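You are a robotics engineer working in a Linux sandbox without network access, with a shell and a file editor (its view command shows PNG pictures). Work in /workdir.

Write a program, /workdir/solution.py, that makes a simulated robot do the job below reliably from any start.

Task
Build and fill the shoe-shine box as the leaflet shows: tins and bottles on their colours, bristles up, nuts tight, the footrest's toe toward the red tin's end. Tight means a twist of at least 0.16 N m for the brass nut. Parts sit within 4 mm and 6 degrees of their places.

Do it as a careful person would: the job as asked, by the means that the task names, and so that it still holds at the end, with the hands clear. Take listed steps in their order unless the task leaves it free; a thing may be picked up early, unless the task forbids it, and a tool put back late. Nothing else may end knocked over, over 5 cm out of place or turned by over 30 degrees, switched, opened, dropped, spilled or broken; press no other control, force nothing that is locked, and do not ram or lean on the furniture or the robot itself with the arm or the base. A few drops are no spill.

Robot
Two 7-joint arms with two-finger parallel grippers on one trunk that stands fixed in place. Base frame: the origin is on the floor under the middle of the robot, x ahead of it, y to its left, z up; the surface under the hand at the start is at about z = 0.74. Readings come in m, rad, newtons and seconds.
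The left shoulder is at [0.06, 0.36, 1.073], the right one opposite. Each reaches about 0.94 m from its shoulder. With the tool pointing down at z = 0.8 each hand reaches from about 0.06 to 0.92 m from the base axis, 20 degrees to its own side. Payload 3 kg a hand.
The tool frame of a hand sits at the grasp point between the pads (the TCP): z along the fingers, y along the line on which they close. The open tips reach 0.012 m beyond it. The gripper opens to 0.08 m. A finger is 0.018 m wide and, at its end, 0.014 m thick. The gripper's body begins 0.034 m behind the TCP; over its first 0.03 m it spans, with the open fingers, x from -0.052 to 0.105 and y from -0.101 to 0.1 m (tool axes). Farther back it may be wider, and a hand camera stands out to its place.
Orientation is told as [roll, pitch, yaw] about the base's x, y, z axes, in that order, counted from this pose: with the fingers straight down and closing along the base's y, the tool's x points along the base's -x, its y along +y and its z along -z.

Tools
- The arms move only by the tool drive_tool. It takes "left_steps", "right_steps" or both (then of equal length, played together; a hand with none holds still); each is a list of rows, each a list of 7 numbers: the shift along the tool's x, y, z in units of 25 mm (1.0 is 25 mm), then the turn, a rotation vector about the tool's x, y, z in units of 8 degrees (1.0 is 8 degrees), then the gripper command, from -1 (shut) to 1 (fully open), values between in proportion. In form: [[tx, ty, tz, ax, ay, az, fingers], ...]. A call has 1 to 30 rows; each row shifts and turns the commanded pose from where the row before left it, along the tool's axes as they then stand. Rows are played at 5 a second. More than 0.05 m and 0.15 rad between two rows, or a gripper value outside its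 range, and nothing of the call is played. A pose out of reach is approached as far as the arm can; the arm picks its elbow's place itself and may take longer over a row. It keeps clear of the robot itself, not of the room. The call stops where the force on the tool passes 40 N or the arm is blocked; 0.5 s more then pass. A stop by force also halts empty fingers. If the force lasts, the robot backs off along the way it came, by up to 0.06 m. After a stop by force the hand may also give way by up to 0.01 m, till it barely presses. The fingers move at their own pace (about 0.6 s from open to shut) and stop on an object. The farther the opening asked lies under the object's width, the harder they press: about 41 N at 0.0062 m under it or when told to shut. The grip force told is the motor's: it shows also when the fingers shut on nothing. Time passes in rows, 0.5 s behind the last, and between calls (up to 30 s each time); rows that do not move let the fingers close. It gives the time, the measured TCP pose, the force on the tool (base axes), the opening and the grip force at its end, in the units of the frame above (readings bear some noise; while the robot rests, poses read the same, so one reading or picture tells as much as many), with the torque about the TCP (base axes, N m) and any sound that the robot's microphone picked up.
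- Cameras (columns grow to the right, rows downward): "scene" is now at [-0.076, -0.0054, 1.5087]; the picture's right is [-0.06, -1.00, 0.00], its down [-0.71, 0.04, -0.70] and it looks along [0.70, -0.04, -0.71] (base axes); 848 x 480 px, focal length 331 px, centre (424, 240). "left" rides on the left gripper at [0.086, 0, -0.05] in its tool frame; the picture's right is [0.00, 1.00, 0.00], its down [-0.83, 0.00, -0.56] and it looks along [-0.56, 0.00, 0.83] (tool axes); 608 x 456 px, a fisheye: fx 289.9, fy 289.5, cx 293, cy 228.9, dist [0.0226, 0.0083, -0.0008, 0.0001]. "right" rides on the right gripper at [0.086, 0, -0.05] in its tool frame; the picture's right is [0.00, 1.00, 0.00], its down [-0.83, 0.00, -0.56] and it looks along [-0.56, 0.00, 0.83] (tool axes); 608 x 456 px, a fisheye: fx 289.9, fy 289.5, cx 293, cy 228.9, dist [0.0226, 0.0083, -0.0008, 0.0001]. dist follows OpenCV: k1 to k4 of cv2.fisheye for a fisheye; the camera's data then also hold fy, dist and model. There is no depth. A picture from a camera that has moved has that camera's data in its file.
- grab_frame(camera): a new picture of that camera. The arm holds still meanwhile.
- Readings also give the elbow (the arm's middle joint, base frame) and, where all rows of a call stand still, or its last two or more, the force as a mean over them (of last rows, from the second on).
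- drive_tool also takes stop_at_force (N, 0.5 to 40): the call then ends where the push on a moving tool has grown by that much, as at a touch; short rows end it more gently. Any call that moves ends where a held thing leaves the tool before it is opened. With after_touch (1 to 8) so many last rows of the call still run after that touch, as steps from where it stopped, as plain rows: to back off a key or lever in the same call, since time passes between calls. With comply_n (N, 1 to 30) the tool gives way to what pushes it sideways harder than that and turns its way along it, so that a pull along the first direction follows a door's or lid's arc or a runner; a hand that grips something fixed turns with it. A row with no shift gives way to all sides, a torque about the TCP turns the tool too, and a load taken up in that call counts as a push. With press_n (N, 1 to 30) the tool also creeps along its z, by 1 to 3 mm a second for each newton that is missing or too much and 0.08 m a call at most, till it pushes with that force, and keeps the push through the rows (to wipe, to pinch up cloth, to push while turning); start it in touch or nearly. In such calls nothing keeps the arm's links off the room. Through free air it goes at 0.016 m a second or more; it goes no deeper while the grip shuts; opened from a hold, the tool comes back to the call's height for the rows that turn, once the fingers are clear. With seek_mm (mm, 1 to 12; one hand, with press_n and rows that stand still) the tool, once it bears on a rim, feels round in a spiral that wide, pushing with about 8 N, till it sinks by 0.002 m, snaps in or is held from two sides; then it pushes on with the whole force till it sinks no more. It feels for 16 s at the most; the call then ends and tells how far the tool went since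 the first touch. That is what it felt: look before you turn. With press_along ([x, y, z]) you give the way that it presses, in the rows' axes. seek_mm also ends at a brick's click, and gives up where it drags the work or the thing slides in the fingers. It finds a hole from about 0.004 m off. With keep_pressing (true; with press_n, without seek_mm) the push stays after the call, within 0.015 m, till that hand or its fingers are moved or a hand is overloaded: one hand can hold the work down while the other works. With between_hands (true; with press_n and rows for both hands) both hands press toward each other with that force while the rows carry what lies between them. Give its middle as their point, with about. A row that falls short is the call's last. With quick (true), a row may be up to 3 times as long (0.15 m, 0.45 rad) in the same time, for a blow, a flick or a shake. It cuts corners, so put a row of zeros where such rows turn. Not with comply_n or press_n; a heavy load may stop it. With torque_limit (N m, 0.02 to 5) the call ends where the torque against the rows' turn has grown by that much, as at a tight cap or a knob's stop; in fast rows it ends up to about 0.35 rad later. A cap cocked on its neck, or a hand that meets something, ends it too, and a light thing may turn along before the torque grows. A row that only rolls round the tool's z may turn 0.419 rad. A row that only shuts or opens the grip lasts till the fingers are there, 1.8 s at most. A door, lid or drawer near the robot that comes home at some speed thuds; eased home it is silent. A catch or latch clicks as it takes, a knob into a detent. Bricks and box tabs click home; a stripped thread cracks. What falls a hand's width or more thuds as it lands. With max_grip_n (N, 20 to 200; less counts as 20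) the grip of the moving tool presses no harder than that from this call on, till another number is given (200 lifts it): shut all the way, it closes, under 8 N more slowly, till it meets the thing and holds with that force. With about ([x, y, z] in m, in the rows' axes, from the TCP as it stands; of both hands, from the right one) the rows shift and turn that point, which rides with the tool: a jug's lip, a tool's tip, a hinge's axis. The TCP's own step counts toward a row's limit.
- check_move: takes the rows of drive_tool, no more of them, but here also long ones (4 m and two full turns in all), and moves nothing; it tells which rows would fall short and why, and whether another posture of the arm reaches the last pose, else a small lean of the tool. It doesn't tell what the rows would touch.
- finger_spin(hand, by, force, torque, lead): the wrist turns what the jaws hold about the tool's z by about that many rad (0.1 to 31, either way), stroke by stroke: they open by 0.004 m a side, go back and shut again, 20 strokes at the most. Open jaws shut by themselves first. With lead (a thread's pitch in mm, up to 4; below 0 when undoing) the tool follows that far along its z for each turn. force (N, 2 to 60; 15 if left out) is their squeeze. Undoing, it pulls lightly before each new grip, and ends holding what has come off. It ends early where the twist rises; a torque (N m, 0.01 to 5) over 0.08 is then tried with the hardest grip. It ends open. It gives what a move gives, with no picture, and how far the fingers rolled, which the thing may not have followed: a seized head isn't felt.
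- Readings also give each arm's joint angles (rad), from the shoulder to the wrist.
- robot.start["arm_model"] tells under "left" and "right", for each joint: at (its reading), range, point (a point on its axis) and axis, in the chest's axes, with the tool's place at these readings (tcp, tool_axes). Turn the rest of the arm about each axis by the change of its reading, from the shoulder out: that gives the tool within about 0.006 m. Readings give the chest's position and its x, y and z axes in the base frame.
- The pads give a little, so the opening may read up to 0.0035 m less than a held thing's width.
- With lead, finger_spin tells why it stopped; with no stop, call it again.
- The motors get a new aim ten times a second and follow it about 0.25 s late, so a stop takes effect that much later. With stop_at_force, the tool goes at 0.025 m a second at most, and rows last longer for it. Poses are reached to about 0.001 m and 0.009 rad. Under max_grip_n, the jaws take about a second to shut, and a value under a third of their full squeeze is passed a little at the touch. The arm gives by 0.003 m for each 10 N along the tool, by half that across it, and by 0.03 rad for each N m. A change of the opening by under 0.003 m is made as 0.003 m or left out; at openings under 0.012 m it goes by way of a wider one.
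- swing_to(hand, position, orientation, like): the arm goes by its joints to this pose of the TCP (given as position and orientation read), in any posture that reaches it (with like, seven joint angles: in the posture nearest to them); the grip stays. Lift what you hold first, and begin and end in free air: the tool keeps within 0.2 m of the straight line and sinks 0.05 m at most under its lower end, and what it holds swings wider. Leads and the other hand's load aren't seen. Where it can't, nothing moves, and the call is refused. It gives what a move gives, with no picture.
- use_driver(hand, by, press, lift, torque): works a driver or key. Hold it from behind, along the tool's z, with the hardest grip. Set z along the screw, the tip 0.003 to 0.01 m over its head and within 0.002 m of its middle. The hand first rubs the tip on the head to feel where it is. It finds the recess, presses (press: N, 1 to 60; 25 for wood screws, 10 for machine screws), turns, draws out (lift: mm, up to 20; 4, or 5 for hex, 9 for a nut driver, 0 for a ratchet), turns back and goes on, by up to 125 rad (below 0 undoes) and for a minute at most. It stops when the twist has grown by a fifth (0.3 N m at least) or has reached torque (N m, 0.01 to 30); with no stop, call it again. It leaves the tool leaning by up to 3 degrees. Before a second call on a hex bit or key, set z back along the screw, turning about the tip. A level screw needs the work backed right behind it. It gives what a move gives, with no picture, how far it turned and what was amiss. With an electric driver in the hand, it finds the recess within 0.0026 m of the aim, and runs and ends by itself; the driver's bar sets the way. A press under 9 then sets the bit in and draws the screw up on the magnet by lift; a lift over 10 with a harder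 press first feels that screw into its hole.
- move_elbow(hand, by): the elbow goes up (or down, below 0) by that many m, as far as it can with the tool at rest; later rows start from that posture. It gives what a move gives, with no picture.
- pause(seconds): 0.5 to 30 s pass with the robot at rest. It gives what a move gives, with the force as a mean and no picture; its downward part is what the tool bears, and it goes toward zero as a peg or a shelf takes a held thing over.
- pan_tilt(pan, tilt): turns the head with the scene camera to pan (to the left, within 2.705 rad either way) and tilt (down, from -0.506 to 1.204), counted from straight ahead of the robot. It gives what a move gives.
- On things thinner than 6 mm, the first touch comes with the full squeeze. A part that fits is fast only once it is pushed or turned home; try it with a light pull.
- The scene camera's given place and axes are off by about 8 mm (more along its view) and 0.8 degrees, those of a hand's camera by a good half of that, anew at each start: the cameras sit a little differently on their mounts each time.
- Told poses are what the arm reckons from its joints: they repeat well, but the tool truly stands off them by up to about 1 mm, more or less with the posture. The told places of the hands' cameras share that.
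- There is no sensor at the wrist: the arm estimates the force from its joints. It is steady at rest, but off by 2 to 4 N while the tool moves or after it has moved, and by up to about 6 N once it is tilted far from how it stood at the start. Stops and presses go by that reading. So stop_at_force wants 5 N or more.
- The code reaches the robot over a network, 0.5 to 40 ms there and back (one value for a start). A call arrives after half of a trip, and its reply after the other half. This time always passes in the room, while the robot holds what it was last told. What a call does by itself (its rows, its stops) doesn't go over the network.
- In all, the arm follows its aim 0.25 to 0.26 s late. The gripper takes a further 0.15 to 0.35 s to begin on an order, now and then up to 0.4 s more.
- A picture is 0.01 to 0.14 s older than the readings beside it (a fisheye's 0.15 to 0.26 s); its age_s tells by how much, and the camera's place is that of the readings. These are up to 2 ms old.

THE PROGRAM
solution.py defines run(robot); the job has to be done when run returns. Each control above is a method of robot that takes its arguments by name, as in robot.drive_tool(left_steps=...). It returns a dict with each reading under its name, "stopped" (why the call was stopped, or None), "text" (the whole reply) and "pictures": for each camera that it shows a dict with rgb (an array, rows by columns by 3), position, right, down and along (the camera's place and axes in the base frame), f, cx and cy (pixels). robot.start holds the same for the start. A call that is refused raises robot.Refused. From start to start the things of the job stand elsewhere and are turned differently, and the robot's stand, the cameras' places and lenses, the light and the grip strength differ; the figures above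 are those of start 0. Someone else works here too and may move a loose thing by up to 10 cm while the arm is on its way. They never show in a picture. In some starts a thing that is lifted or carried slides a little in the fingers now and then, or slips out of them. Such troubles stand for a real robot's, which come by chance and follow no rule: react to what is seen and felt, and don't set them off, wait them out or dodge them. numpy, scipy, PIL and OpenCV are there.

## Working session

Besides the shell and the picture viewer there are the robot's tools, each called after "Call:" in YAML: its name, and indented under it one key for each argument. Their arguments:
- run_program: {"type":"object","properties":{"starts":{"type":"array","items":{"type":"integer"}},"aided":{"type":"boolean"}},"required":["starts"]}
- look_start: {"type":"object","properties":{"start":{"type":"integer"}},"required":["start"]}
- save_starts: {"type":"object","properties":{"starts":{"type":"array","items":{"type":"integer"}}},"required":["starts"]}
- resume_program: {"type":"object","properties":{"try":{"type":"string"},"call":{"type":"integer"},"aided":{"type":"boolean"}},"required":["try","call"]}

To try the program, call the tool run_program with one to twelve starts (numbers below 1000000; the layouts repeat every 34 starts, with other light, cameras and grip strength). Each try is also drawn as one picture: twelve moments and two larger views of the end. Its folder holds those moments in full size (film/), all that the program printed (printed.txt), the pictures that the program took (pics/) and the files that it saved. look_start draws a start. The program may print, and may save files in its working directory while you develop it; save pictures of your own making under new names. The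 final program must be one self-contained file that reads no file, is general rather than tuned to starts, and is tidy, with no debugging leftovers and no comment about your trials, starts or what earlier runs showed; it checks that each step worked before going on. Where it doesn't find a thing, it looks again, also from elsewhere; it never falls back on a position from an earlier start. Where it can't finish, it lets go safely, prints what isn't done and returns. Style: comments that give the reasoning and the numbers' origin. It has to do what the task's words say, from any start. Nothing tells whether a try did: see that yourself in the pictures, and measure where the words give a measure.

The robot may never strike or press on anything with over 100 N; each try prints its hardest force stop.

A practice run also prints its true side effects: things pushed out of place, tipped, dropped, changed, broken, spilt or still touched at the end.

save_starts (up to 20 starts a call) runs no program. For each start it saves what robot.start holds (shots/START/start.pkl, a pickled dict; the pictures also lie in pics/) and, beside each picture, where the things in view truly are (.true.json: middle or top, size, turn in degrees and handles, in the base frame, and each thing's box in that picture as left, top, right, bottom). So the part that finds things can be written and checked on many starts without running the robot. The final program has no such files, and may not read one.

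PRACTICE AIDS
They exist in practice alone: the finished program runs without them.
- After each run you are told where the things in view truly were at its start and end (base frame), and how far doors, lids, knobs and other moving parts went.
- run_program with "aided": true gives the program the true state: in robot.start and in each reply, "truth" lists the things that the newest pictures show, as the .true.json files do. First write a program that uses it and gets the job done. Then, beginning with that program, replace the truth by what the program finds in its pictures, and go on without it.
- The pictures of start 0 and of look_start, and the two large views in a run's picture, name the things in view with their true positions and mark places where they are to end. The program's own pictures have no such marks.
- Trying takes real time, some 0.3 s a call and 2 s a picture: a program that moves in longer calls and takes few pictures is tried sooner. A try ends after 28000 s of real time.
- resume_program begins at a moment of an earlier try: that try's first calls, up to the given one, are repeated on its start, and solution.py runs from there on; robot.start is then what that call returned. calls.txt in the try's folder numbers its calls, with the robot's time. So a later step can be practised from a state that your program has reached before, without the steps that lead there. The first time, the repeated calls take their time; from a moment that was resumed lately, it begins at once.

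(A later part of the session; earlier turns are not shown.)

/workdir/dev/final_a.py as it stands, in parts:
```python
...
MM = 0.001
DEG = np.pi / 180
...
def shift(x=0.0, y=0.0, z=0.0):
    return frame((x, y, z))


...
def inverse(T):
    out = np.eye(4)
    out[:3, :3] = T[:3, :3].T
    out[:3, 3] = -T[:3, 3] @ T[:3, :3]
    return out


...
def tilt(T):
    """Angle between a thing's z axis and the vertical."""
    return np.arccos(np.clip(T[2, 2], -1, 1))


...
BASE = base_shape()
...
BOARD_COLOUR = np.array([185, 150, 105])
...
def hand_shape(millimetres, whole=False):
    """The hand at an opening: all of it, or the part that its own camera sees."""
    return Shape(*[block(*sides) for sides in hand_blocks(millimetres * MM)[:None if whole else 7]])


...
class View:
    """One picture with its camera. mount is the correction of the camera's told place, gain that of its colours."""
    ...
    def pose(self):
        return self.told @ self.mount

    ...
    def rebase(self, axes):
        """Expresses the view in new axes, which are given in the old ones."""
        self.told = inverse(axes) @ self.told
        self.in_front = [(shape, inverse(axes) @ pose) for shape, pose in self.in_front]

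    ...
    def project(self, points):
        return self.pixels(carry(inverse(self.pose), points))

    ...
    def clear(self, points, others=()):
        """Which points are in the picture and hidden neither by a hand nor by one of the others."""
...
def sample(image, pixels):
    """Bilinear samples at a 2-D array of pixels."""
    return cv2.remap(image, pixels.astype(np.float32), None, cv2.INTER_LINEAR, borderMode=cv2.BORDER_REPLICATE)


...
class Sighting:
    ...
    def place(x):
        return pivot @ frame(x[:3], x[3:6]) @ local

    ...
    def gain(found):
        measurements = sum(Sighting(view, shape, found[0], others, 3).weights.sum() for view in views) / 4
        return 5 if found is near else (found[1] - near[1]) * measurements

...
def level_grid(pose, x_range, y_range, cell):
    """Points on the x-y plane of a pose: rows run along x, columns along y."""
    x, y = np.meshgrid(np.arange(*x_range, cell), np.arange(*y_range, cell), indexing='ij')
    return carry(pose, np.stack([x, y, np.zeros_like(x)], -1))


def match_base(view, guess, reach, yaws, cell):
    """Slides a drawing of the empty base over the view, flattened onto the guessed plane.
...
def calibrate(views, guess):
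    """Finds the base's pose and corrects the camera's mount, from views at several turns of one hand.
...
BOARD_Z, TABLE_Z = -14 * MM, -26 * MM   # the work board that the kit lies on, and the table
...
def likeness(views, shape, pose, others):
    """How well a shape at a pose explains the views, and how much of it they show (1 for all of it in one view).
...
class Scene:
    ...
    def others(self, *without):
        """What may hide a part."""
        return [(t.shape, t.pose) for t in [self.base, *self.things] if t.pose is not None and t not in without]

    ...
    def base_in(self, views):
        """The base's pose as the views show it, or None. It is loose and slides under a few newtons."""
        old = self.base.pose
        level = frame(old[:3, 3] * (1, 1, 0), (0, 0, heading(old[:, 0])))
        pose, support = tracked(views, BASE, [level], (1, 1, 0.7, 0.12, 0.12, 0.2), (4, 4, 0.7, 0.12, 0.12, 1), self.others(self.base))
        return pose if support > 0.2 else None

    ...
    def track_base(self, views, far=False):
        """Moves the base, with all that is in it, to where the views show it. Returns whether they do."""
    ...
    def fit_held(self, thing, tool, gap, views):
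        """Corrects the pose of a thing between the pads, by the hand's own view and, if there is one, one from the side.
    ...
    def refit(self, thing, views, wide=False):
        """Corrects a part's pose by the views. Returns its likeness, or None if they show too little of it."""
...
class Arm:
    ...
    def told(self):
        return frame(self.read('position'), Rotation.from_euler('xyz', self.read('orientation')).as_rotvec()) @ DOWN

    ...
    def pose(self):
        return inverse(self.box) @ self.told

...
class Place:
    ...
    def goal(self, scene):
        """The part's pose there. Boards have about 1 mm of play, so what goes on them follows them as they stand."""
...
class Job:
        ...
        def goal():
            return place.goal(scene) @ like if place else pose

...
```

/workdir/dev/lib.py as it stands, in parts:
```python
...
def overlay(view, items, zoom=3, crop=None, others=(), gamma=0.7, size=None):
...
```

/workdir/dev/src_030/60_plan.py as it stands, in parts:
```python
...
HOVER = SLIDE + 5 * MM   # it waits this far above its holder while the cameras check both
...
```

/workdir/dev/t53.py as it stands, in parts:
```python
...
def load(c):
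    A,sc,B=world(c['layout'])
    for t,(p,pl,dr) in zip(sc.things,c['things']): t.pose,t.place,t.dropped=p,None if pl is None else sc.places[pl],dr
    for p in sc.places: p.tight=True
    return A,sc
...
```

View /tmp/sheet.png

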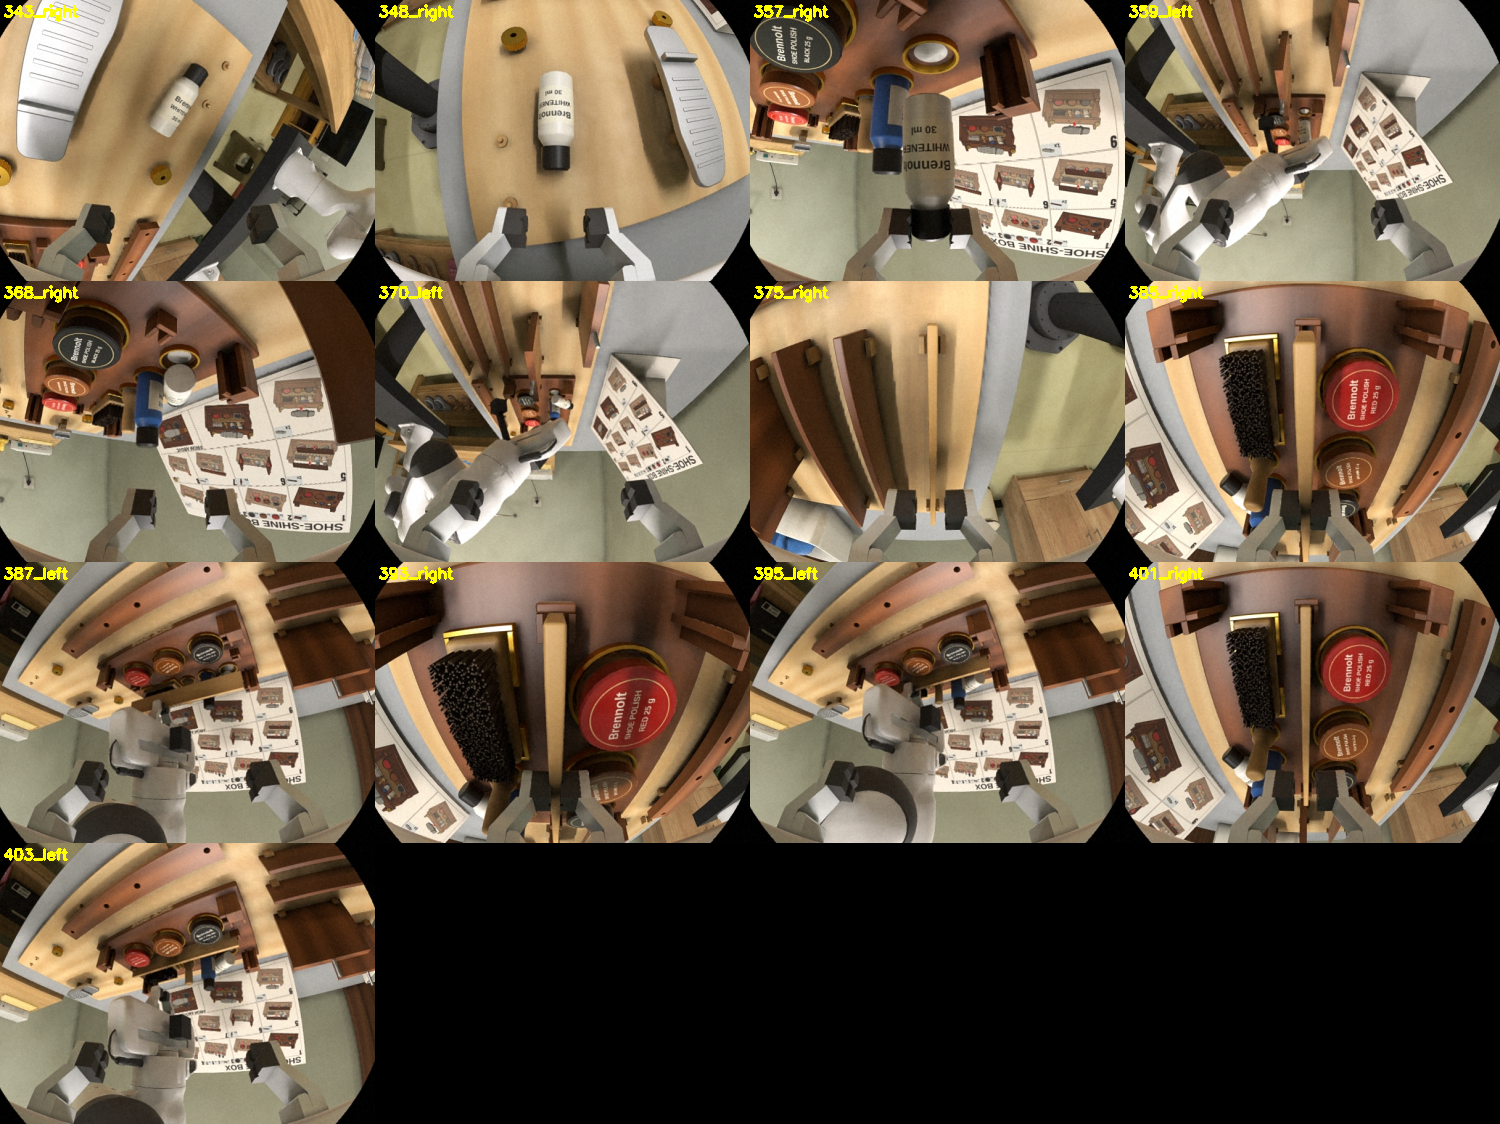

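```bash
cd /workdir/dev; ls ../runs/032_start34027/pics | grep png | head -20; cat vis0.py | head -40; sed -n 120,203p src/30_vision.py; cat src/45_find.py
```

```text
000_left.png
000_right.png
000_scene.png
005_scene.png
009_left.png
012_left.png
016_left.png
019_left.png
025_right.png
028_right.png
032_right.png
035_right.png
039_right.png
043_right.png
046_right.png
050_right.png
054_right.png
066_right.png
068_left.png
080_right.png
import numpy as np, cv2, pickle
from scipy.spatial.transform import Rotation as Rot
class Cam:
    def __init__(s, pic, d=np.zeros(6)):
        s.rgb=pic['rgb']; s.pic=pic
        M=np.stack([pic['right'],pic['down'],pic['along']],1); U,_,V=np.linalg.svd(M); s.R0=U@V; s.p0=np.array(pic['position'],float)
        s.f=np.array([pic['f'],pic.get('fy',pic['f'])]); s.c=np.array([pic['cx'],pic['cy']]); s.k=pic.get('dist')
        s.set(d)
    def set(s,d):
        s.R=s.R0@Rot.from_rotvec(d[3:6]).as_matrix(); s.p=s.p0+s.R0@d[:3]; return s
    def proj(s,P):
        Q=(np.asarray(P,float)-s.p)@s.R
        if s.k is None: return Q[...,:2]/Q[...,2:]*s.f+s.c
        r=np.hypot(Q[...,0],Q[...,1])+1e-12; t=np.arctan2(r,Q[...,2]); t2=t*t; k=s.k
        td=t*(1+t2*(k[0]+t2*(k[1]+t2*(k[2]+t2*k[3]))))
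        return Q[...,:2]*(td/r)[...,None]*s.f+s.c
    def ray(s,uv):
        q=(np.asarray(uv,float)-s.c)/s.f
        if s.k is None: d=np.concatenate([q,np.ones_like(q[...,:1])],-1); d/=np.linalg.norm(d,axis=-1,keepdims=True); return d@s.R.T
        td=np.linalg.norm(q,axis=-1)+1e-12; t=td.copy(); k=s.k
        for _ in range(8):
            t2=t*t; t=td/(1+t2*(k[0]+t2*(k[1]+t2*(k[2]+t2*k[3]))))
        d=np.concatenate([q*(np.sin(t)/td)[...,None],np.cos(t)[...,None]],-1)
        return d@s.R.T
    def hit(s,uv,z):
        d=s.ray(uv); return s.p+d*((z-s.p[2])/d[...,2])[...,None]
    def plane(s,o,a,b,w,h,interp=cv2.INTER_CUBIC):
        u,v=np.meshgrid(np.arange(w),np.arange(h))
        P=np.array(o)+u[...,None]*np.array(a)+v[...,None]*np.array(b)
        m=s.proj(P).astype(np.float32)
        return cv2.remap(s.rgb,m[...,0],m[...,1],interp)
    def top(s,x0,x1,y0,y1,z,res,grid=None):
        """x up, y to the left"""
        w,h=int(round((y1-y0)/res)),int(round((x1-x0)/res))
        im=s.plane([x1,y1,z],[0,-res,0],[-res,0,0],w,h)
        return im
def load(run,i):
    return pickle.load(open(f'/workdir/runs/{run}/snap_{str(i).zfill(3) if str(i).isdigit() else i}.pkl','rb'))
def gridlines(im,a0,da,b0,db,step,la=1000):
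    """a along columns, b along rows; ticks each step"""
        self.offsets, self.clarity = np.zeros((2, 0, EDGES_KEPT))
        if keep.any():
            self.offsets, self.clarity = view.edges_across(self.pixels, self.normals, reach)

    def moved(self, local):
        """How far (px) each point lies across the outline with the shape at this pose before the camera."""
        return np.sum((self.view.pixels(carry(local, self.points)) - self.pixels) * self.normals, 1)


def fit(seen, spreads, others=(), wide=False):
    """Finds the numbers x for which shapes match the edges in their views.

    seen lists (view, shape, place): place(x) is the shape's pose for that view. spreads tells how
    far each number may be from 0. Every outline point is drawn to the edges near it by their
    clarity and nearness; "near" shrinks to 0.7 px, so stray edges drop out. That finds its way from
    about 5 px off; a wide fit starts from the best of many guesses and finds it from 16 px.
    Returns x and the share of the outline that lies on edges.
    """
    spreads = np.asarray(spreads, float)
    backs = [inverse(view.pose) for view, _, _ in seen]
    x = np.zeros(len(spreads))
    for near, reach in ((1.8, 16), (1.8, 6), (1.1, 4), (0.7, 3)) if wide else ((2.5, 7), (1.3, 4), (0.7, 3)):
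        sightings = [Sighting(view, shape, place(x * spreads), others, reach) for view, shape, place in seen]

        def moved(x):
            return np.concatenate([s.moved(back @ place(x * spreads)) for s, back, (_, _, place) in zip(sightings, backs, seen)])

        offsets = np.vstack([s.offsets for s in sightings])
        clarity = np.vstack([s.clarity for s in sightings])
        # Neighbouring points share their errors, so about four of them count as one measurement.
        weights = np.concatenate([s.weights for s in sightings]) / 4
        if weights.sum() < 2:
            return np.zeros(len(x)), 0.0
        slopes = np.stack([moved(x + 0.01 * step) / 0.01 for step in np.eye(len(x))], 1)

        def pulls(change, near):
            return clarity * np.exp(-0.5 * ((offsets - (slopes @ change)[:, None]) / near) ** 2)

        change = np.zeros(len(x))
        if reach > 10:
            guesses = np.random.default_rng(0).normal(size=(2000, len(x))) * np.linspace(0, 1.7, 2000)[:, None] ** 0.5
            change = max(guesses, key=lambda guess: weights @ np.log(pulls(guess, near).sum(1) + 0.25) - guess @ guess / 2)
        for _ in range(12):
            pull = pulls(change, near)
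            pull *= (weights / near ** 2 / (pull.sum(1) + 0.25))[:, None]
            normal = slopes.T @ (slopes * pull.sum(1)[:, None]) + np.eye(len(x))
            change = np.linalg.solve(normal, slopes.T @ (pull * offsets).sum(1) - x)
        x = x + change
    return x * spreads, np.average(pulls(change, 1.0).max(1), weights=weights)


def fitted(views, shape, pose, spreads, others=(), wide=False, pivot=None):
    """A shape's pose as the views show it, and its support.

    spreads are three shifts (mm) and three turns (degrees) in the axes of pivot, or about the shape's centre.
    A seventh lets the first view misjudge the distance by that many mm: from close by, a rounded rim
    makes a part look a few percent smaller than its shape.
    """
    centre = carry(pose, shape.centre)
    pivot = frame(centre) if pivot is None else pivot
    local, sight = inverse(pivot) @ pose, unit(centre - views[0].pose[:3, 3])

    def place(x):
        return pivot @ frame(x[:3], x[3:6]) @ local

    seen = [(view, shape, place) for view in views]
    if len(spreads) > 6:
        seen[0] = (views[0], shape, lambda x: frame(sight * x[6]) @ place(x))
    x, support = fit(seen, np.multiply(spreads, ([MM] * 3 + [DEG] * 3 + [MM])[:len(spreads)]), others, wide)
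    return place(x), support


def tracked(views, shape, guesses, usual, rare, others, pivot=None):
    """Like fitted, for a shape that as a rule stays within usual of the first guess, but now and then strays farther.

    A far pose has to put five more measurements on edges than the near one; chance gives up to three.
    """
    near = fitted(views, shape, guesses[0], usual, others, False, pivot)

    def gain(found):
        measurements = sum(Sighting(view, shape, found[0], others, 3).weights.sum() for view in views) / 4
        return 5 if found is near else (found[1] - near[1]) * measurements

    return max([near] + [fitted(views, shape, guess, rare, others, True, pivot) for guess in guesses], key=gain)
# ---------------------------------------------------------------------------
# Searching pictures for things whose place is not known
# ---------------------------------------------------------------------------

CELL, TILE = 4 * MM, 24   # the search grid, and the cells along a side of the tiles that it is done in
SLANTS = 8                # edges are told apart by their direction in steps of 22.5 degrees
MATERIALS = [name for name in COLOURS if name not in ('board', 'table')]


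def colour_evidence(rgb, heights):
    """For each material, from -1 to 1: how much better it explains these colours than the ground behind them does."""
    seen = tints(rgb)

    def density(name, spread):
        misses = (seen[..., None, :] - tints(np.array(COLOURS[name]))) / np.float32(spread)
        return np.exp(-0.5 * np.sum(misses * misses, -1)).mean(-1) / np.prod(spread)

    # The spreads are those measured on the parts, and on the evenly coloured board and table. The
    # cap keeps a part that has the ground's own colour from counting as absent.
    parts = {name: density(name, (0.28, 0.11, 0.15)) for name in MATERIALS}
    behind = np.select([heights > BOARD_Z, heights > TABLE_Z], [parts['walnut'], density('board', (0.18, 0.045, 0.07))],
                       density('table', (0.15, 0.04, 0.05)))
    background = np.minimum(0.6 * behind, 45) + 0.3 * np.mean(list(parts.values()), 0)
    return np.stack([np.tanh(0.5 * np.log((parts[name] + 0.5) / (background + 2))) for name in MATERIALS])


def evidence_of(view):
    """Maps at half the picture's size: one for edges of each slant, then one for each material. 0 where the hand hides."""
    du, dv = view.slopes
    brightness = np.linalg.norm(view.smooth, axis=2)
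    maps = []
    for angle in np.arange(SLANTS) * np.pi / SLANTS:
        c, s = np.float32(np.cos(angle)), np.float32(np.sin(angle))
        along, across = np.linalg.norm(du * c + dv * s, axis=2), np.linalg.norm(dv * c - du * s, axis=2)
        contrast = np.maximum(across - 1.5 * along - 1.5, 0) / (brightness + 40)
        # Edges are widened to half a grid cell either way, and count less amid print or bristles.
        clarity = cv2.dilate(contrast / (contrast + 0.04), np.ones((3, 3)))[::2, ::2]
        maps.append(2 * (clarity - 0.7 * cv2.GaussianBlur(clarity, (0, 0), 6) - 0.12))
    eye, rays = view.pose[:3, 3], view.rays(2.0 * np.moveaxis(np.indices(maps[0].shape)[::-1], 0, -1))
    heights = ground(eye + rays * (BOARD_Z - eye[2]) / np.minimum(rays[..., 2:], -0.1))
    maps = np.concatenate([maps, 0.6 * colour_evidence(view.smooth[::2, ::2] * view.gain, heights)]).astype(np.float32)
    clear = view.clear(eye + 0.3 * rays[::2, ::2].reshape(-1, 3)).reshape(rays[::2, ::2].shape[:2])
    return maps * cv2.erode(np.kron(clear, np.ones((2, 2), np.float32)), np.ones((3, 3)), borderValue=0)


def even_directions(count):
    z, angle = 1 - (2 * np.arange(count) + 1) / count, np.arange(count) * np.pi * (3 - np.sqrt(5))
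    return np.c_[np.sqrt(1 - z * z)[:, None] * np.c_[np.cos(angle), np.sin(angle)], z]


SIGHTS = even_directions(160)


def marks_from(shape, eye):
    """What a shape shows to an eye: 48 points on edges and 24 on faces, each with its direction and its map."""

    def some(weights, count):
        return np.searchsorted(np.cumsum(weights), (np.arange(count) + 0.5) / count * np.sum(weights))

    points, directions, silhouette = shape.outline(eye)
    spots, colours = shape.faces(eye)
    if not (len(points) and len(spots)):
        return None
    edges = some(np.linalg.norm(np.cross(directions, unit(eye - points)), axis=1) * (1 + silhouette), 48)
    faces = some(np.ones(len(spots)), 24)
    return np.vstack([np.c_[points[edges] - shape.centre, directions[edges], np.full(48, -1)],
                      np.c_[spots[faces] - shape.centre, np.zeros((24, 3)), [SLANTS + MATERIALS.index(c) for c in colours[faces]]]])


@functools.cache
def marks_of(shape, sight):
    return marks_from(shape, shape.centre + 0.3 * SIGHTS[sight])


def evidence_at(view, marks, pixels, directions):
    """The evidence for marks at many pixels each (last axis but one), where their edges run in these directions."""
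    rows = view.evidence.shape[1]
    slant = np.round(np.arctan2(directions[..., 1], directions[..., 0]) * SLANTS / np.pi) % SLANTS
    top = rows * np.where(marks[..., 6] < 0, slant, marks[..., 6]).astype(np.float32).reshape(-1, 1)
    u, v = pixels
    return cv2.remap(np.vstack(view.evidence), u, np.clip(v, 0, rows - 1, out=v) + top, cv2.INTER_NEAREST)


def shifted_scores(views, shape, pose, shifts):
    """How well a shape matches the views at a pose moved by each of many small shifts."""
    scores = np.zeros(len(shifts))
    for view in views:
        marks = marks_from(shape, carry(inverse(pose), view.pose[:3, 3]))
        if marks is None:
            continue
        points = carry(pose, marks[:, :3] + shape.centre)
        ahead = view.project(points + MM * marks[:, 3:6] @ pose[:3, :3].T) - view.project(points)
        pixels = np.moveaxis(view.project(points[:, None] + shifts) / 2, -1, 0).astype(np.float32)
        scores += evidence_at(view, marks, np.ascontiguousarray(pixels), ahead).mean(0)
    return scores / len(views)


def sweep(views, shape, stances, region, levels, count):
    """Tries a shape in each stance on each cell of a region (x0, x1, y0, y1). Returns the best few poses.

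    A stance is a pose with the shape's centre over the origin and its lowest point at height 0.
    levels(points) gives the heights on which it may stand there.
    """
    steps = (np.arange(TILE) - (TILE - 1) / 2) * CELL
    cells = np.array([(x, y, 0) for x in steps for y in steps])
    # Nine knots of a tile are projected exactly, its cells by a parabola through them.
    knots = np.array([(x, y, 0) for x in (-1, 0, 1) for y in (-1, 0, 1)]) * steps[-1]
    t = steps / steps[-1]
    blend = np.kron(*[np.array([t * (t - 1) / 2, 1 - t * t, t * (t + 1) / 2], np.float32)] * 2)
    turns, centres = stances[:, :3, :3], stances[:, :3, :3] @ shape.centre + stances[:, :3, 3]
    x0, x1, y0, y1 = region
    found = []
    for x, y in itertools.product(*[np.arange(low, high, TILE * CELL) - steps[0] for low, high in ((x0, x1), (y0, y1))]):
        for level in levels(1.3 * knots + (x, y, 0)):
            middle = np.array([x, y, level])
            scores, seen = np.zeros((len(stances), len(cells)), np.float32), np.zeros(len(cells))
            for view in views:
                shown = sample(view.evidence[0], view.project(cells + middle + centres[0])[None] / 2)[0] != 0
                if shown.mean() < 0.05:
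                    continue
                sights = np.argmax((view.pose[:3, 3] - middle - centres[0]) @ turns @ SIGHTS.T, 1)
                marks = np.array([marks_of(shape, sight) for sight in sights])
                points = marks[..., :3] @ turns.transpose(0, 2, 1) + (centres + middle)[:, None]
                pixels = view.project(points[:, :, None] + knots) / 2
                ahead = view.project(points + MM * marks[..., 3:6] @ turns.transpose(0, 2, 1)) / 2 - pixels[:, :, 4]
                pixels = [pixels[..., axis].astype(np.float32).reshape(-1, 9) @ blend for axis in (0, 1)]
                scores += evidence_at(view, marks, pixels, ahead).reshape(len(stances), -1, len(cells)).mean(1)
                seen += shown
            best = scores.max(0) / (seen + 1) * ((cells[:, 0] + x < x1) & (cells[:, 1] + y < y1))
            peaks = np.flatnonzero((best == maximum_filter(best.reshape(TILE, TILE), 5).ravel()) & (best > 0))
            found += [(best[k], frame(cells[k] + middle) @ stances[scores[:, k].argmax()]) for k in peaks]
    return distinct(shape.centre[None], [pose for _, pose in sorted(found, key=lambda peak: -peak[0])], count, 10 * MM)


def distinct(points, poses, count, distance):
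    """The first count of the poses that each put one of a thing's points this far from where the earlier ones do."""
    chosen = []
    for pose in poses:
        if len(chosen) < count and all(np.linalg.norm(carry(pose - other, points), axis=1).max() > distance for other in chosen):
            chosen.append(pose)
    return chosen


def stances_of(shape, lean, yaws):
    poses = np.array([turn(z=yaw) @ lean @ frame(-shape.centre) for yaw in yaws])
    return shift(z=-carry(poses[0], shape.corners)[:, 2].min()) @ poses


def likeness(views, shape, pose, others):
    """How well a shape at a pose explains the views, and how much of it they show (1 for all of it in one view).

    A part that is there gives 0.4 to 0.9, bare ground about 0.
    """
    total = shown = 0.0
    for view in views:
        spots, colours = shape.faces(carry(inverse(pose), view.pose[:3, 3]))
        spots = carry(pose, spots)
        clear = view.clear(spots, others)
        sighting = Sighting(view, shape, pose, others, 3)
        if clear.any() and sighting.weights.sum() > 6:
            edges = np.average((sighting.clarity * np.exp(-0.5 * sighting.offsets ** 2)).max(1), weights=sighting.weights)
            u, v = np.round(view.project(spots[clear]) / 2).astype(int).T
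            colour = view.evidence[[SLANTS + MATERIALS.index(name) for name in colours[clear]], v, u].mean()
            total, shown = total + clear.mean() * (edges + 0.7 * colour), shown + clear.mean()
    return total / (shown + 0.1), shown
```

```bash
cd /workdir/dev; export OMP_NUM_THREADS=1 OPENBLAS_NUM_THREADS=1
cat > replay.py <<'E'
from lib import *
import json
CAM=np.eye(4); CAM[:3,:3]=Rotation.from_matrix(np.array([[0,1,0],[-.83,0,-.56],[-.56,0,.83]]).T).as_matrix(); CAM[:3,3]=(.086,0,-.05)
def pic(run,name):
    d=json.load(open(f'/workdir/runs/{run}/pics/{name}.json')); d['rgb']=cv2.imread(f'/workdir/runs/{run}/pics/{name}.png')[...,::-1]; return d
class Rep:
    def __init__(s,run):
        s.run=run; names=sorted((os.path.basename(f)[:-4] for f in glob.glob(f'/workdir/runs/{run}/pics/*.png')),key=lambda n:int(n.split('_')[0])); s.names=names
        sc=[n for n in names if 'scene' in n][1]
        g=match_base(View(pic(run,sc),np.eye(4)),shift(0.7,0,0.74-TABLE_Z),0.25,np.arange(-20,21,5)*DEG,4*MM)[1]
        s.box,s.mount,s.gain={},{},{}
        for h in('left','right'):
            s.box[h],s.mount[h],s.gain[h]=g,np.eye(4),1.0
            vs=[s.view(n) for n in [n for n in names if h in n][1:5]]
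            b,sup=calibrate(vs,np.eye(4)); s.box[h]=g@b
            for v in vs: v.rebase(b)
            board=np.vstack([level_grid(shift(z=BOARD_Z),(-0.195,0.125),e,8*MM).reshape(-1,3) for e in((-0.43,-0.16),(0.16,0.43))])
            s.gain[h]=BOARD_COLOUR/np.median(np.vstack([sample(v.smooth,v.project(board)[None])[0][v.clear(board,[(BASE,np.eye(4))])] for v in vs]),0)
            print(h,sup,s.box[h][:3,3])
    def view(s,name,gap=80,near=None):
        h=name.split('_')[1]; p=pic(s.run,name); v=View(p,s.mount[h],[],s.gain[h]); tool=v.told@inverse(CAM)
        v.in_front=[(hand_shape(gap),tool)]; v.rebase(s.box[h]); v.tool=inverse(s.box[h])@tool; v.gap=gap
        if near is not None: v.in_front.append((hand_shape(near.gap,True),near.tool))
        return v
E
cat > t67.py <<'E'
from replay import *
R=Rep('032_start34027'); pickle.dump(R,open('rep27.pkl','wb'))
sc=Scene()
for p in sc.places[:7]:
    t=[t for t in sc.things if t.kind==p.kind][0]; t.pose=p.goal(sc); t.place=p
wb=t; print(wb.kind)
for a,ga,b in (('368_right',34,'370_left'),('385_right',4,'387_left'),('401_right',14,'403_left')):
    v=R.view(a,ga); w=R.view(b,80,v); sc.track_base([v])
    for k in ('white bottle','blue bottle','dauber'):
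        t=[t for t in sc.things if t.kind==k][0]; t.pose=t.place.goal(sc)
        print(a,k,'nominal',np.round(likeness([v,w],t.shape,t.pose,sc.others(t)),2),[np.round(likeness([x],t.shape,t.pose,sc.others(t)),2) for x in(v,w)],'refit',sc.refit(t,[v,w]))
        t.pose=t.place.goal(sc)
E
python3 t67.py
```

```text
left 0.5589381236772564 [ 0.755 -0.09   0.767]
right 0.5631900651997309 [ 0.756 -0.09   0.767]
white bottle
368_right white bottle nominal [0.26 1.92] [array([0.22, 1.  ]), array([0.28, 0.92])] refit 0.3155213345533241
368_right blue bottle nominal [0.53 1.  ] [array([0.53, 1.  ]), array([0., 0.])] refit 0.5773618789216584
368_right dauber nominal [0.49 0.92] [array([0.49, 0.92]), array([0., 0.])] refit 0.5468922221317333
385_right white bottle nominal [-0.06  1.  ] [array([0., 0.]), array([-0.06,  1.  ])] refit 0.03658739671513929
385_right blue bottle nominal [0.04 1.  ] [array([0., 0.]), array([0.04, 1.  ])] refit 0.08112852068710114
385_right dauber nominal [0.45 1.77] [array([0.49, 0.77]), array([0.37, 1.  ])] refit 0.4503879023052374
401_right white bottle nominal [0.08 1.  ] [array([0., 0.]), array([0.08, 1.  ])] refit 0.09373473412722655
401_right blue bottle nominal [0.5  1.14] [array([0.07, 0.14]), array([0.54, 1.  ])] refit 0.507096063350775
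401_right dauber nominal [0.56 1.72] [array([0.46, 0.72]), array([0.58, 1.  ])] refit 0.5909907413054524
```

```bash
cd /workdir/dev; export OMP_NUM_THREADS=1 OPENBLAS_NUM_THREADS=1
cat > t68.py <<'E'
from replay import *
R=pickle.load(open('rep27.pkl','rb'))
sc=Scene()
for p in sc.places[:7]:
    t=[t for t in sc.things if t.kind==p.kind][0]; t.pose=p.goal(sc); t.place=p
wb=t
v=R.view('357_right',17); w=R.view('359_left',80,v); sc.track_base([v]); print(sc.base.pose[:3,3]*1000, sc.base_in([w]))
print('tool',v.tool, 'helper',w.pose)
P=shift(z=wb.place.mouth+HOVER)@wb.place.goal(sc); wb.pose=P; print(P[:3,3], (inverse(P)@v.tool)[:3,3])
print(sc.fit_held(wb,v.tool,0.017,[v,w]), wb.pose[:3,3]*1000, tilt(wb.pose)/DEG)
ims=[overlay(x,[(wb.shape,wb.pose)],size=(500,600)) for x in (v,w)]
v2=R.view('368_right',34); w2=R.view('370_left',80,v2)
ims+=[overlay(x,[(wb.shape,wb.place.goal(sc))],size=(500,600)) for x in (v2,w2)]
print(v2.tool)
cv2.imwrite('/tmp/o.png',np.hstack(ims)[...,::-1])
E
python3 t68.py; grep -n "def side_view" -A45 src/60_plan.py; grep -n "bottle" src/*.py
```

```text
[0.077 0.417 0.543] [[ 1.    -0.     0.    -0.001]
 [ 0.     1.     0.    -0.   ]
 [-0.    -0.     1.     0.   ]
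 [ 0.     0.     0.     1.   ]]
tool [[-0.493  0.716  0.494  0.038]
 [ 0.505  0.698 -0.508  0.091]
 [-0.708 -0.001 -0.706  0.11 ]
 [ 0.     0.     0.     1.   ]] helper [[ 1.     0.009  0.006  0.041]
 [ 0.009 -0.426 -0.905  0.489]
 [-0.005  0.905 -0.426  0.281]
 [ 0.     0.     0.     1.   ]]
[0.041 0.088 0.038] [0.003 0.003 0.072]
0.4952089009289853 [42.459 85.123 35.863] 0.7993455488173119
[[-0.523  0.716  0.462  0.011]
 [ 0.544  0.698 -0.467  0.119]
 [-0.657  0.007 -0.754  0.124]
 [ 0.     0.     0.     1.   ]]
469:def side_view(arm, scene, margin):
470-    """A pose from which the other hand's camera sees the thing in this one from the side, or None."""
471-    thing, helper, obstacles = arm.load, arm.other, scene.obstacles()
472-    target, normal = thing.centre, arm.aim[:3, 1]
473-    poses, eyes = map(np.concatenate, zip(*[looking_at(target, distance, 32 * DEG) for distance in (0.28, 0.33, 0.39, 0.46)]))
474-    # The other hand is to go down, draw back and go home while the helper stands there.
475-    busy = np.array([shift(z=-60 * MM) @ arm.aim, arm.aim @ shift(z=-60 * MM)] + [
476-        between(arm.aim, arm.park, share) for share in (0, 0.25, 0.5)])
477-    # A view is worth the more the nearer it is, and the more squarely it shows the plane of the pads.
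478-    worths = 8 * (0.3 + abs(unit(eyes - target) @ normal)) * 0.3 / np.linalg.norm(eyes - target, axis=1)
479-    # From lower than 23 degrees the base shows too flat to tie the two views together.
480-    usable = (helper.room(poses, busy) > margin) & (unit(eyes - target)[:, 2] > np.sin(23 * DEG))
481-    efforts = np.where(usable, helper.effort(poses), np.inf)
482-    points = carry(thing.pose, thing.shape.points[::len(thing.shape.points) // 60 + 1])
483-    hiding = scene.others(thing) + [(hand_shape(round(arm.gap / MM), True), arm.aim)]
484-    best, chosen = 0, None
485-    for k in np.argsort(efforts - worths)[:60]:
486-        if efforts[k] - worths[k] >= best:
487-            break
488-        hidden = [shape.hides(carry(inverse(pose), points), carry(inverse(pose), eyes[k]), 0) for shape, pose in hiding]
489-        cost = efforts[k] - worths[k] * (1 - np.any(hidden, 0).mean())
490-        if cost < best and obstacles.clearance(poses[k], padded_hand(FULL_OPENING), 20 * MM) >= 20 * MM:
491-            if helper.room(route(helper, obstacles, poses[k])[2:], arm.aim[None]).min() > 0:
492-                best, chosen = cost, poses[k]
493-    return chosen
src/00_head.py:7:The leaflet's steps follow in their order: tins; brush, dauber and bottles; divider; side boards; end boards; bridge; nuts;
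src/20_shapes.py:11:def bottle(colour):
src/20_shapes.py:26:    'blue bottle': bottle('blue'), 'white bottle': bottle('white'),
src/20_shapes.py:46:         'white bottle': (41, 88), 'blue bottle': (41, 42), 'dauber': (41, -1), 'brush': (37, -66.5)}
src/20_shapes.py:53:                                ('white bottle', 11, 'white'), ('blue bottle', 11, 'blue'), ('dauber', 8, 'felt')):
src/47_scene.py:12:         'bottle': {0: 0, 32: 0.03, 55: 0.03, 90: 0}, 'dauber': {0: 0, 40: 0.03, 70: 0.03, 94: 0},
src/47_scene.py:20:    return kind.split()[-1] in ('tin', 'bottle', 'dauber', 'nut')
src/47_scene.py:24:    return kind.split()[-1] in ('bottle', 'dauber')
src/60_plan.py:42:    elif 'bottle' in kind:
src/60_plan.py:435:    # The empty hand keeps over the height of a bottle, in case one has been moved into its way.
src/65_places.py:55:            seats('brush', 'dauber', 'blue bottle', 'white bottle'),
```

View /tmp/o.png

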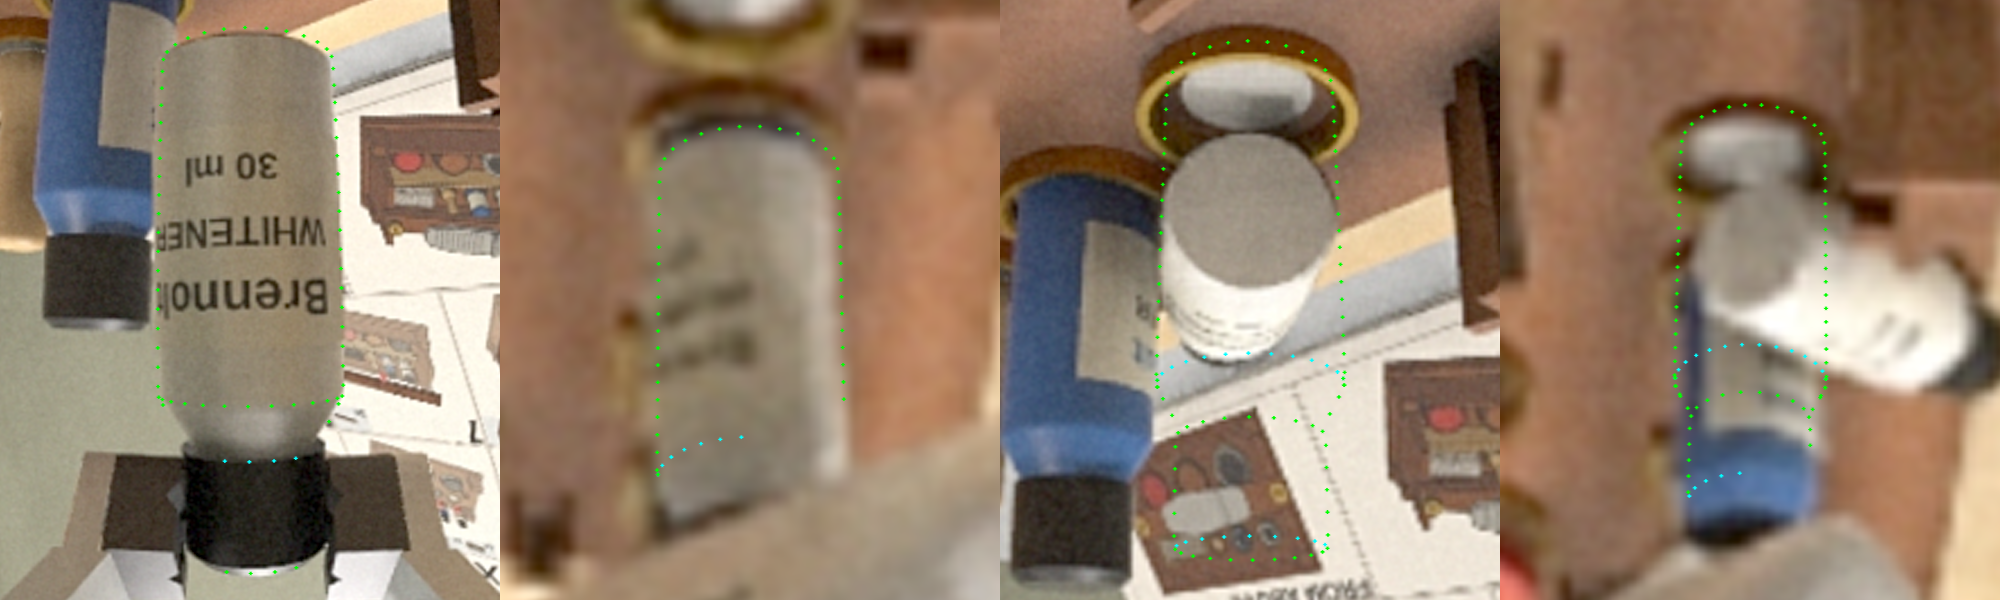

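```bash
cd /workdir/dev; sed -n 1,109p src/20_shapes.py; sed -n 1,75p src/60_plan.py
```

```text
# ---------------------------------------------------------------------------
# The kit. All sizes are in mm and were measured in close pictures of the parts.
# A part's origin is the middle of the face that it stands on in the box.
# ---------------------------------------------------------------------------


def tin(colour):
    return Shape(rod(25, 0, 12, 'metal'), rod(25.75, 12, 21.5, colour), disc(20.5, 22.3))


def bottle(colour):
    return Shape(rod(13.8, 0, 52.5, colour), rod(13.8, 52.5, 60.5, colour, top=9.5, rims=(False, False)),
                 rod(10.8, 60.5, 76.7, 'black'))


def plank(length, thickness, height, colour, *more):
    return Shape(block(-length / 2, length / 2, -thickness / 2, thickness / 2, 0, height, colour), *more)


STUD_Y, STUD_TOP, END_HEIGHT, BRIDGE_HEIGHT, PEG_X, PEG_LENGTH = 128, 138, 110, 14, 30, 12
SOLE = np.array([(77.4, 7.7), (72.4, 16), (62.6, 19.1), (30.9, 26), (22, 25.8), (-70, 18.6), (-74, 11.8)])
SOLE = np.vstack([SOLE, SOLE[::-1] * (1, -1)])

SHAPES = {
    'black tin': tin('black'), 'brown tin': tin('brown'), 'red tin': tin('red'),
    'blue bottle': bottle('blue'), 'white bottle': bottle('white'),
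    'dauber': Shape(rod(10.8, 0, 8.5, 'felt'), rod(11, 8.5, 12.2, 'beech', rims=(True, False)),
                    rod(11, 12.2, 22.8, 'beech', top=7.2, rims=(False, False)),
                    rod(7.2, 22.8, 56.4, 'beech', top=7.8, rims=(False, True))),
    'brush': Shape(block(-41, 41, -13.6, 13.6, 0, 13.5, 'beech', rims=(True, False)),
                   Solid(oblong(-36.4, 36.4, -10.7, 10.7), oblong(-37.2, 37.2, -11.3, 11.3), 13.5, 32.4, 'black')),
    'nut': Shape(rod(8.4, 0, 5.5, 'brass'), rod(12.95, 5.5, 16, 'brass'), disc(2.8, 16)),
    'divider': plank(232.7, 5.7, 31, 'beech'),
    'side board': plank(229.3, 5.7, 42, 'walnut'),
    'end board': plank(132, 11.7, END_HEIGHT, 'walnut', rod(2.8, END_HEIGHT, STUD_TOP, 'steel')),
    'bridge': plank(286, 36, BRIDGE_HEIGHT, 'walnut', *[disc(radius, BRIDGE_HEIGHT, end * x) for end in (-1, 1)
                                                         for radius, x in ((3.4, STUD_Y), (4.1, PEG_X))]),
    # The toe points along x. The pegs reach below the origin, into the bridge.
    'footrest': Shape(rod(3.6, -PEG_LENGTH, 0, 'steel', PEG_X), rod(3.6, -PEG_LENGTH, 0, 'steel', -PEG_X),
                      block(-37.2, 37.2, -7.5, 7.5, 0, 18.4, 'steel'), Solid(SOLE, SOLE, 18.4, 25.4, 'steel'),
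                      block(-35.3, -30.8, -19.2, 19.2, 25.4, 33.4, 'steel')),
}

# The box's axes: origin in the middle of the base's top, y along the box, the tins' row at -x.
SEATS = {'black tin': (-37, 73), 'brown tin': (-37, 0), 'red tin': (-37, -73),
         'white bottle': (41, 88), 'blue bottle': (41, 42), 'dauber': (41, -1), 'brush': (37, -66.5)}
RING_HEIGHT, FRAME_HEIGHT, FORK_HEIGHT, POST_HEIGHT = 6.3, 7, 16, 42


def base_shape():
    solids = [block(-92.4, 92.4, -144.2, 144.2, -14, 0, 'walnut')]
    for name, paint, colour in (('black tin', 23, 'black'), ('brown tin', 23, 'brown'), ('red tin', 23, 'red'),
                                ('white bottle', 11, 'white'), ('blue bottle', 11, 'blue'), ('dauber', 8, 'felt')):
        x, y = SEATS[name]
        solids += [rod(paint + 7.4, 0, RING_HEIGHT, None, x, y, hiding=False), disc(paint + 5, RING_HEIGHT, x, y),
                   disc(paint, 0.6, x, y, colour)]
    x, y = SEATS['brush']
    for end in (-1, 1):
        solids += [block(x - 18, x + 18, y + end * 42.7, y + end * 45.3, 0, FRAME_HEIGHT),
                   block(-7.4, 7.4, end * 117.6, end * 120.8, 0, FORK_HEIGHT)]
        for side in (-1, 1):
            solids += [block(x + side * 15.4, x + side * 18, y + end * 14.3, y + end * 42.7, 0, FRAME_HEIGHT),
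                       block(side * 3.8, side * 7.4, end * 105.2, end * 117.6, 0, FORK_HEIGHT)]
            # A corner post, and the cheeks of its slots for a side board and an end board.
            solids += [block(side * x0, side * x1, end * y0, end * y1, 0, POST_HEIGHT) for x0, x1, y0, y1 in
                       ((67.1, 84.9, 117, 138.9), (67.1, 72.6, 109.1, 117), (79.4, 84.9, 109.1, 117),
                        (59.1, 67.1, 117, 121.4), (59.1, 67.1, 134.5, 138.9))]
    return Shape(*solids)


BASE = base_shape()

# Each material from shade over plain light to glare, as a camera gives it once its colours are
# scaled so that the work board reads BOARD_COLOUR. Shade is warm, as its light comes off the board.
BOARD_COLOUR = np.array([185, 150, 105])
COLOURS = {
    'black': [(30, 24, 18), (41, 31, 19), (56, 52, 47), (80, 73, 69), (112, 107, 100)],
    'brown': [(55, 28, 13), (102, 66, 43), (129, 73, 38), (149, 96, 68), (180, 140, 118), (235, 212, 200)],
    'red': [(88, 26, 19), (118, 43, 33), (150, 35, 28), (150, 55, 44), (174, 68, 62), (196, 120, 107), (240, 190, 185)],
    'blue': [(43, 47, 55), (43, 53, 72), (50, 72, 112), (80, 103, 145), (119, 101, 77)],
    'white': [(94, 78, 55), (125, 108, 84), (164, 151, 131), (225, 220, 210)],
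    'felt': [(75, 58, 36), (92, 84, 68), (130, 120, 102), (175, 165, 148)],
    'beech': [(70, 50, 28), (95, 66, 34), (130, 94, 54), (198, 154, 98), (205, 168, 120)],
    'walnut': [(50, 30, 17), (75, 43, 22), (110, 66, 42), (143, 92, 65), (160, 122, 102)],
    'brass': [(116, 75, 19), (150, 110, 35), (200, 160, 45), (184, 145, 69), (235, 220, 120)],
    'steel': [(87, 83, 79), (135, 124, 108), (147, 143, 137), (215, 212, 208)],
    'metal': [(78, 60, 37), (108, 84, 54), (90, 86, 80), (170, 165, 158)],
    'board': [(126, 99, 68), (160, 130, 92), (188, 151, 104), (204, 168, 121)],
    'table': [(114, 111, 105), (157, 155, 150), (175, 173, 168)],
}


def hand_blocks(opening):
    """The hand as blocks in the tool's axes (x0, x1, y0, y1, z0, z1), from the robot's description and pictures of it."""
    g = opening / 2 / MM
    finger = [(-9, 9, g, g + 14, -8, 12), (-10, 10, g + 2, g + 20, -18, -5), (-10.5, 10.5, g + 6, g + 26, -34, -14)]
    return np.array(finger + [(x0, x1, -y1, -y0, z0, z1) for x0, x1, y0, y1, z0, z1 in finger] + [
        (-22, 22, -101, 101, -105, -34),     # body
        (-52, -22, -17, 17, -82, -42),       # plug
        (66, 107, -19, 19, -82, -43),        # camera
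        (22, 82, -19, 19, -100, -66),        # its strut
        (-46, 95, -46, 46, -165, -105),      # last link with its nose
        (-50, 50, -50, 50, -260, -165)])     # wrist


@functools.cache
def hand_shape(millimetres, whole=False):
    """The hand at an opening: all of it, or the part that its own camera sees."""
    return Shape(*[block(*sides) for sides in hand_blocks(millimetres * MM)[:None if whole else 7]])
# ---------------------------------------------------------------------------
# Planning: which hand takes a thing, how, and by which way
# ---------------------------------------------------------------------------

SPARE = 5 * MM        # room on either side of a thing between the open fingers
RELEASE = 3 * MM      # the same when letting go, where the thing lies between them for sure
SLIDE = 25 * MM       # a held thing may have slid this far down in the fingers since it was seen
HOVER = SLIDE + 5 * MM   # it waits this far above its holder while the cameras check both
RACK_MOUTH = 16 * MM  # the depth of the racks' slots
LEAST_ROOM = 0.4 * MM  # between the padded hand and anything else
CLEAR_OFF = 0.16      # from this far back a hand goes its way without regard to the other one
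STAND_OFF = 55 * MM   # from this far back the hand's camera has the thing in the middle of its picture


class Grasp:
    """The tool's pose in a thing's axes. The fingers close along closing, and come along approach turned by lean about it.

    A thing that is held far from its middle pivots: it may swing down as it is lifted. In a rough grasp the pads
    meet it askew, and it turns in some unknown way as they shut.
    """

    def __init__(self, point, closing, approach, lean, width, cost, pivots=False, rough=False):
        y = np.array(closing, float)
        z = carry(frame(turn=y * lean * DEG), approach)
        self.pose = frame(np.array(point) * MM)
        self.pose[:3, :3] = np.stack([np.cross(y, z), y, z], 1)
        self.width, self.cost, self.pivots, self.rough = width * MM, cost, pivots, rough
        self.is_square = z[2] < -0.999


def grasps_of(kind):
    """All the ways to hold a part. The cost prefers a square hold near its middle."""
    across, inward = (0, 1, 0), (0, 0, -1)
    slight, any_lean = range(-40, 41, 10), range(-150, 151, 5)

    def aside(lean, by):
        # A hand that comes from the side stays short of the axis, so that its tips clear the ground under a lying part.
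        return by * np.sign(lean) * (abs(lean) > 30)

    if 'tin' in kind:
        ways = [((0, 0, z), lean, 51.5, (z - 19) / 6 + (lean / 25) ** 2) for z in (19, 21, 23) for lean in slight]
    elif 'bottle' in kind:
        # Fingers on the cap have to stay clear of the shoulder, which they would wedge down.
        ways = [((aside(lean, 4), 0, z), lean, width, cost + min((lean / 45) ** 2, 1.5)) for lean in any_lean
                for z, width, cost in ((73.5 if abs(lean) < 65 else 69, 21.6, 0.4), (47, 27.6, 0), (33, 27.6, 0), (14, 27.6, 0.5))]
    elif kind == 'dauber':
        ways = [((aside(lean, by), 0, z), lean, width, cost + min((lean / 45) ** 2, 1.5)) for lean in any_lean
                for z, by, width, cost in ((56, 8.5, 15.3, 0.5), (50, 8.5, 15.3, 0.2), (42, 8.5, 15.3, 0),
                                           (34, 8.5, 15.3, 0.1), (7, 7, 22, 0.8))]
    elif kind == 'brush':
        ways = [((x, 0, z), lean, 27.5, (x / 25) ** 2 + (z - 15) / 4 + (lean / 25) ** 2)
                for x in (-32, -16, 0, 16, 32) for z in (15, 17, 19, 21) for lean in slight]
    elif kind == 'nut':
        ways = [((aside(lean, 5), 0, z), lean, 26, abs(z - 15) / 3 + min((lean / 20) ** 2, 2))
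                for lean in range(-120, 121, 5) for z in ((15, 17, 19) if abs(lean) < 60 else (12,))]
    elif kind == 'bridge':
        ways = [((x, 0, z), lean, 36, (x / 40) ** 2 + (lean / 25) ** 2 + (z - 13) / 8)
                for x in (-40, -20, 0, 20, 40) for z in (13, 17.5, 20) for lean in slight]
    elif kind == 'footrest':
        ways = [((x, 0, 21), lean, 49 + 0.15 * x, (x / 20) ** 2 + (lean / 25) ** 2) for x in (-15, 0, 10) for lean in slight]
    else:
        length, thickness, height = 2 * SHAPES[kind].solids[0].corners.max(0) / MM * (1, 1, 0.5)
        # A deep grip has more to spare if the board slides. At 36 mm from its middle, the divider has no tin beside it.
        ways = [((x, 0, height - depth), lean, thickness, (x / 70) ** 2 + (lean / 25) ** 2 + (14 - depth) / 25)
                for x in (*range(-105, 106, 15), -36, 36) if abs(x) < length / 2 - 9 for depth in (-2, 4, 7, 14) for lean in slight]
    grasps = [Grasp(point, across, inward, lean, width, cost) for point, lean, width, cost in ways]
    if kind == 'footrest':
        # It has no symmetry that would turn the hand round. Tipped over, only its heel bar can be had.
        grasps += [Grasp(point, (0, -1, 0), inward, lean, width, cost) for point, lean, width, cost in ways]
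        grasps += [Grasp((-33, y, z), (side, 0, 0), inward, lean, 4.5, 3 + (lean / 40) ** 2 + (z - 38) / 2 + abs(y) / 20)
                   for side in (-1, 1) for lean in slight for y in (-10, 0, 10) for z in (38.5, 40, 41.5)]
    return fitting(kind, grasps)


def turning_grasps_of(kind):
```

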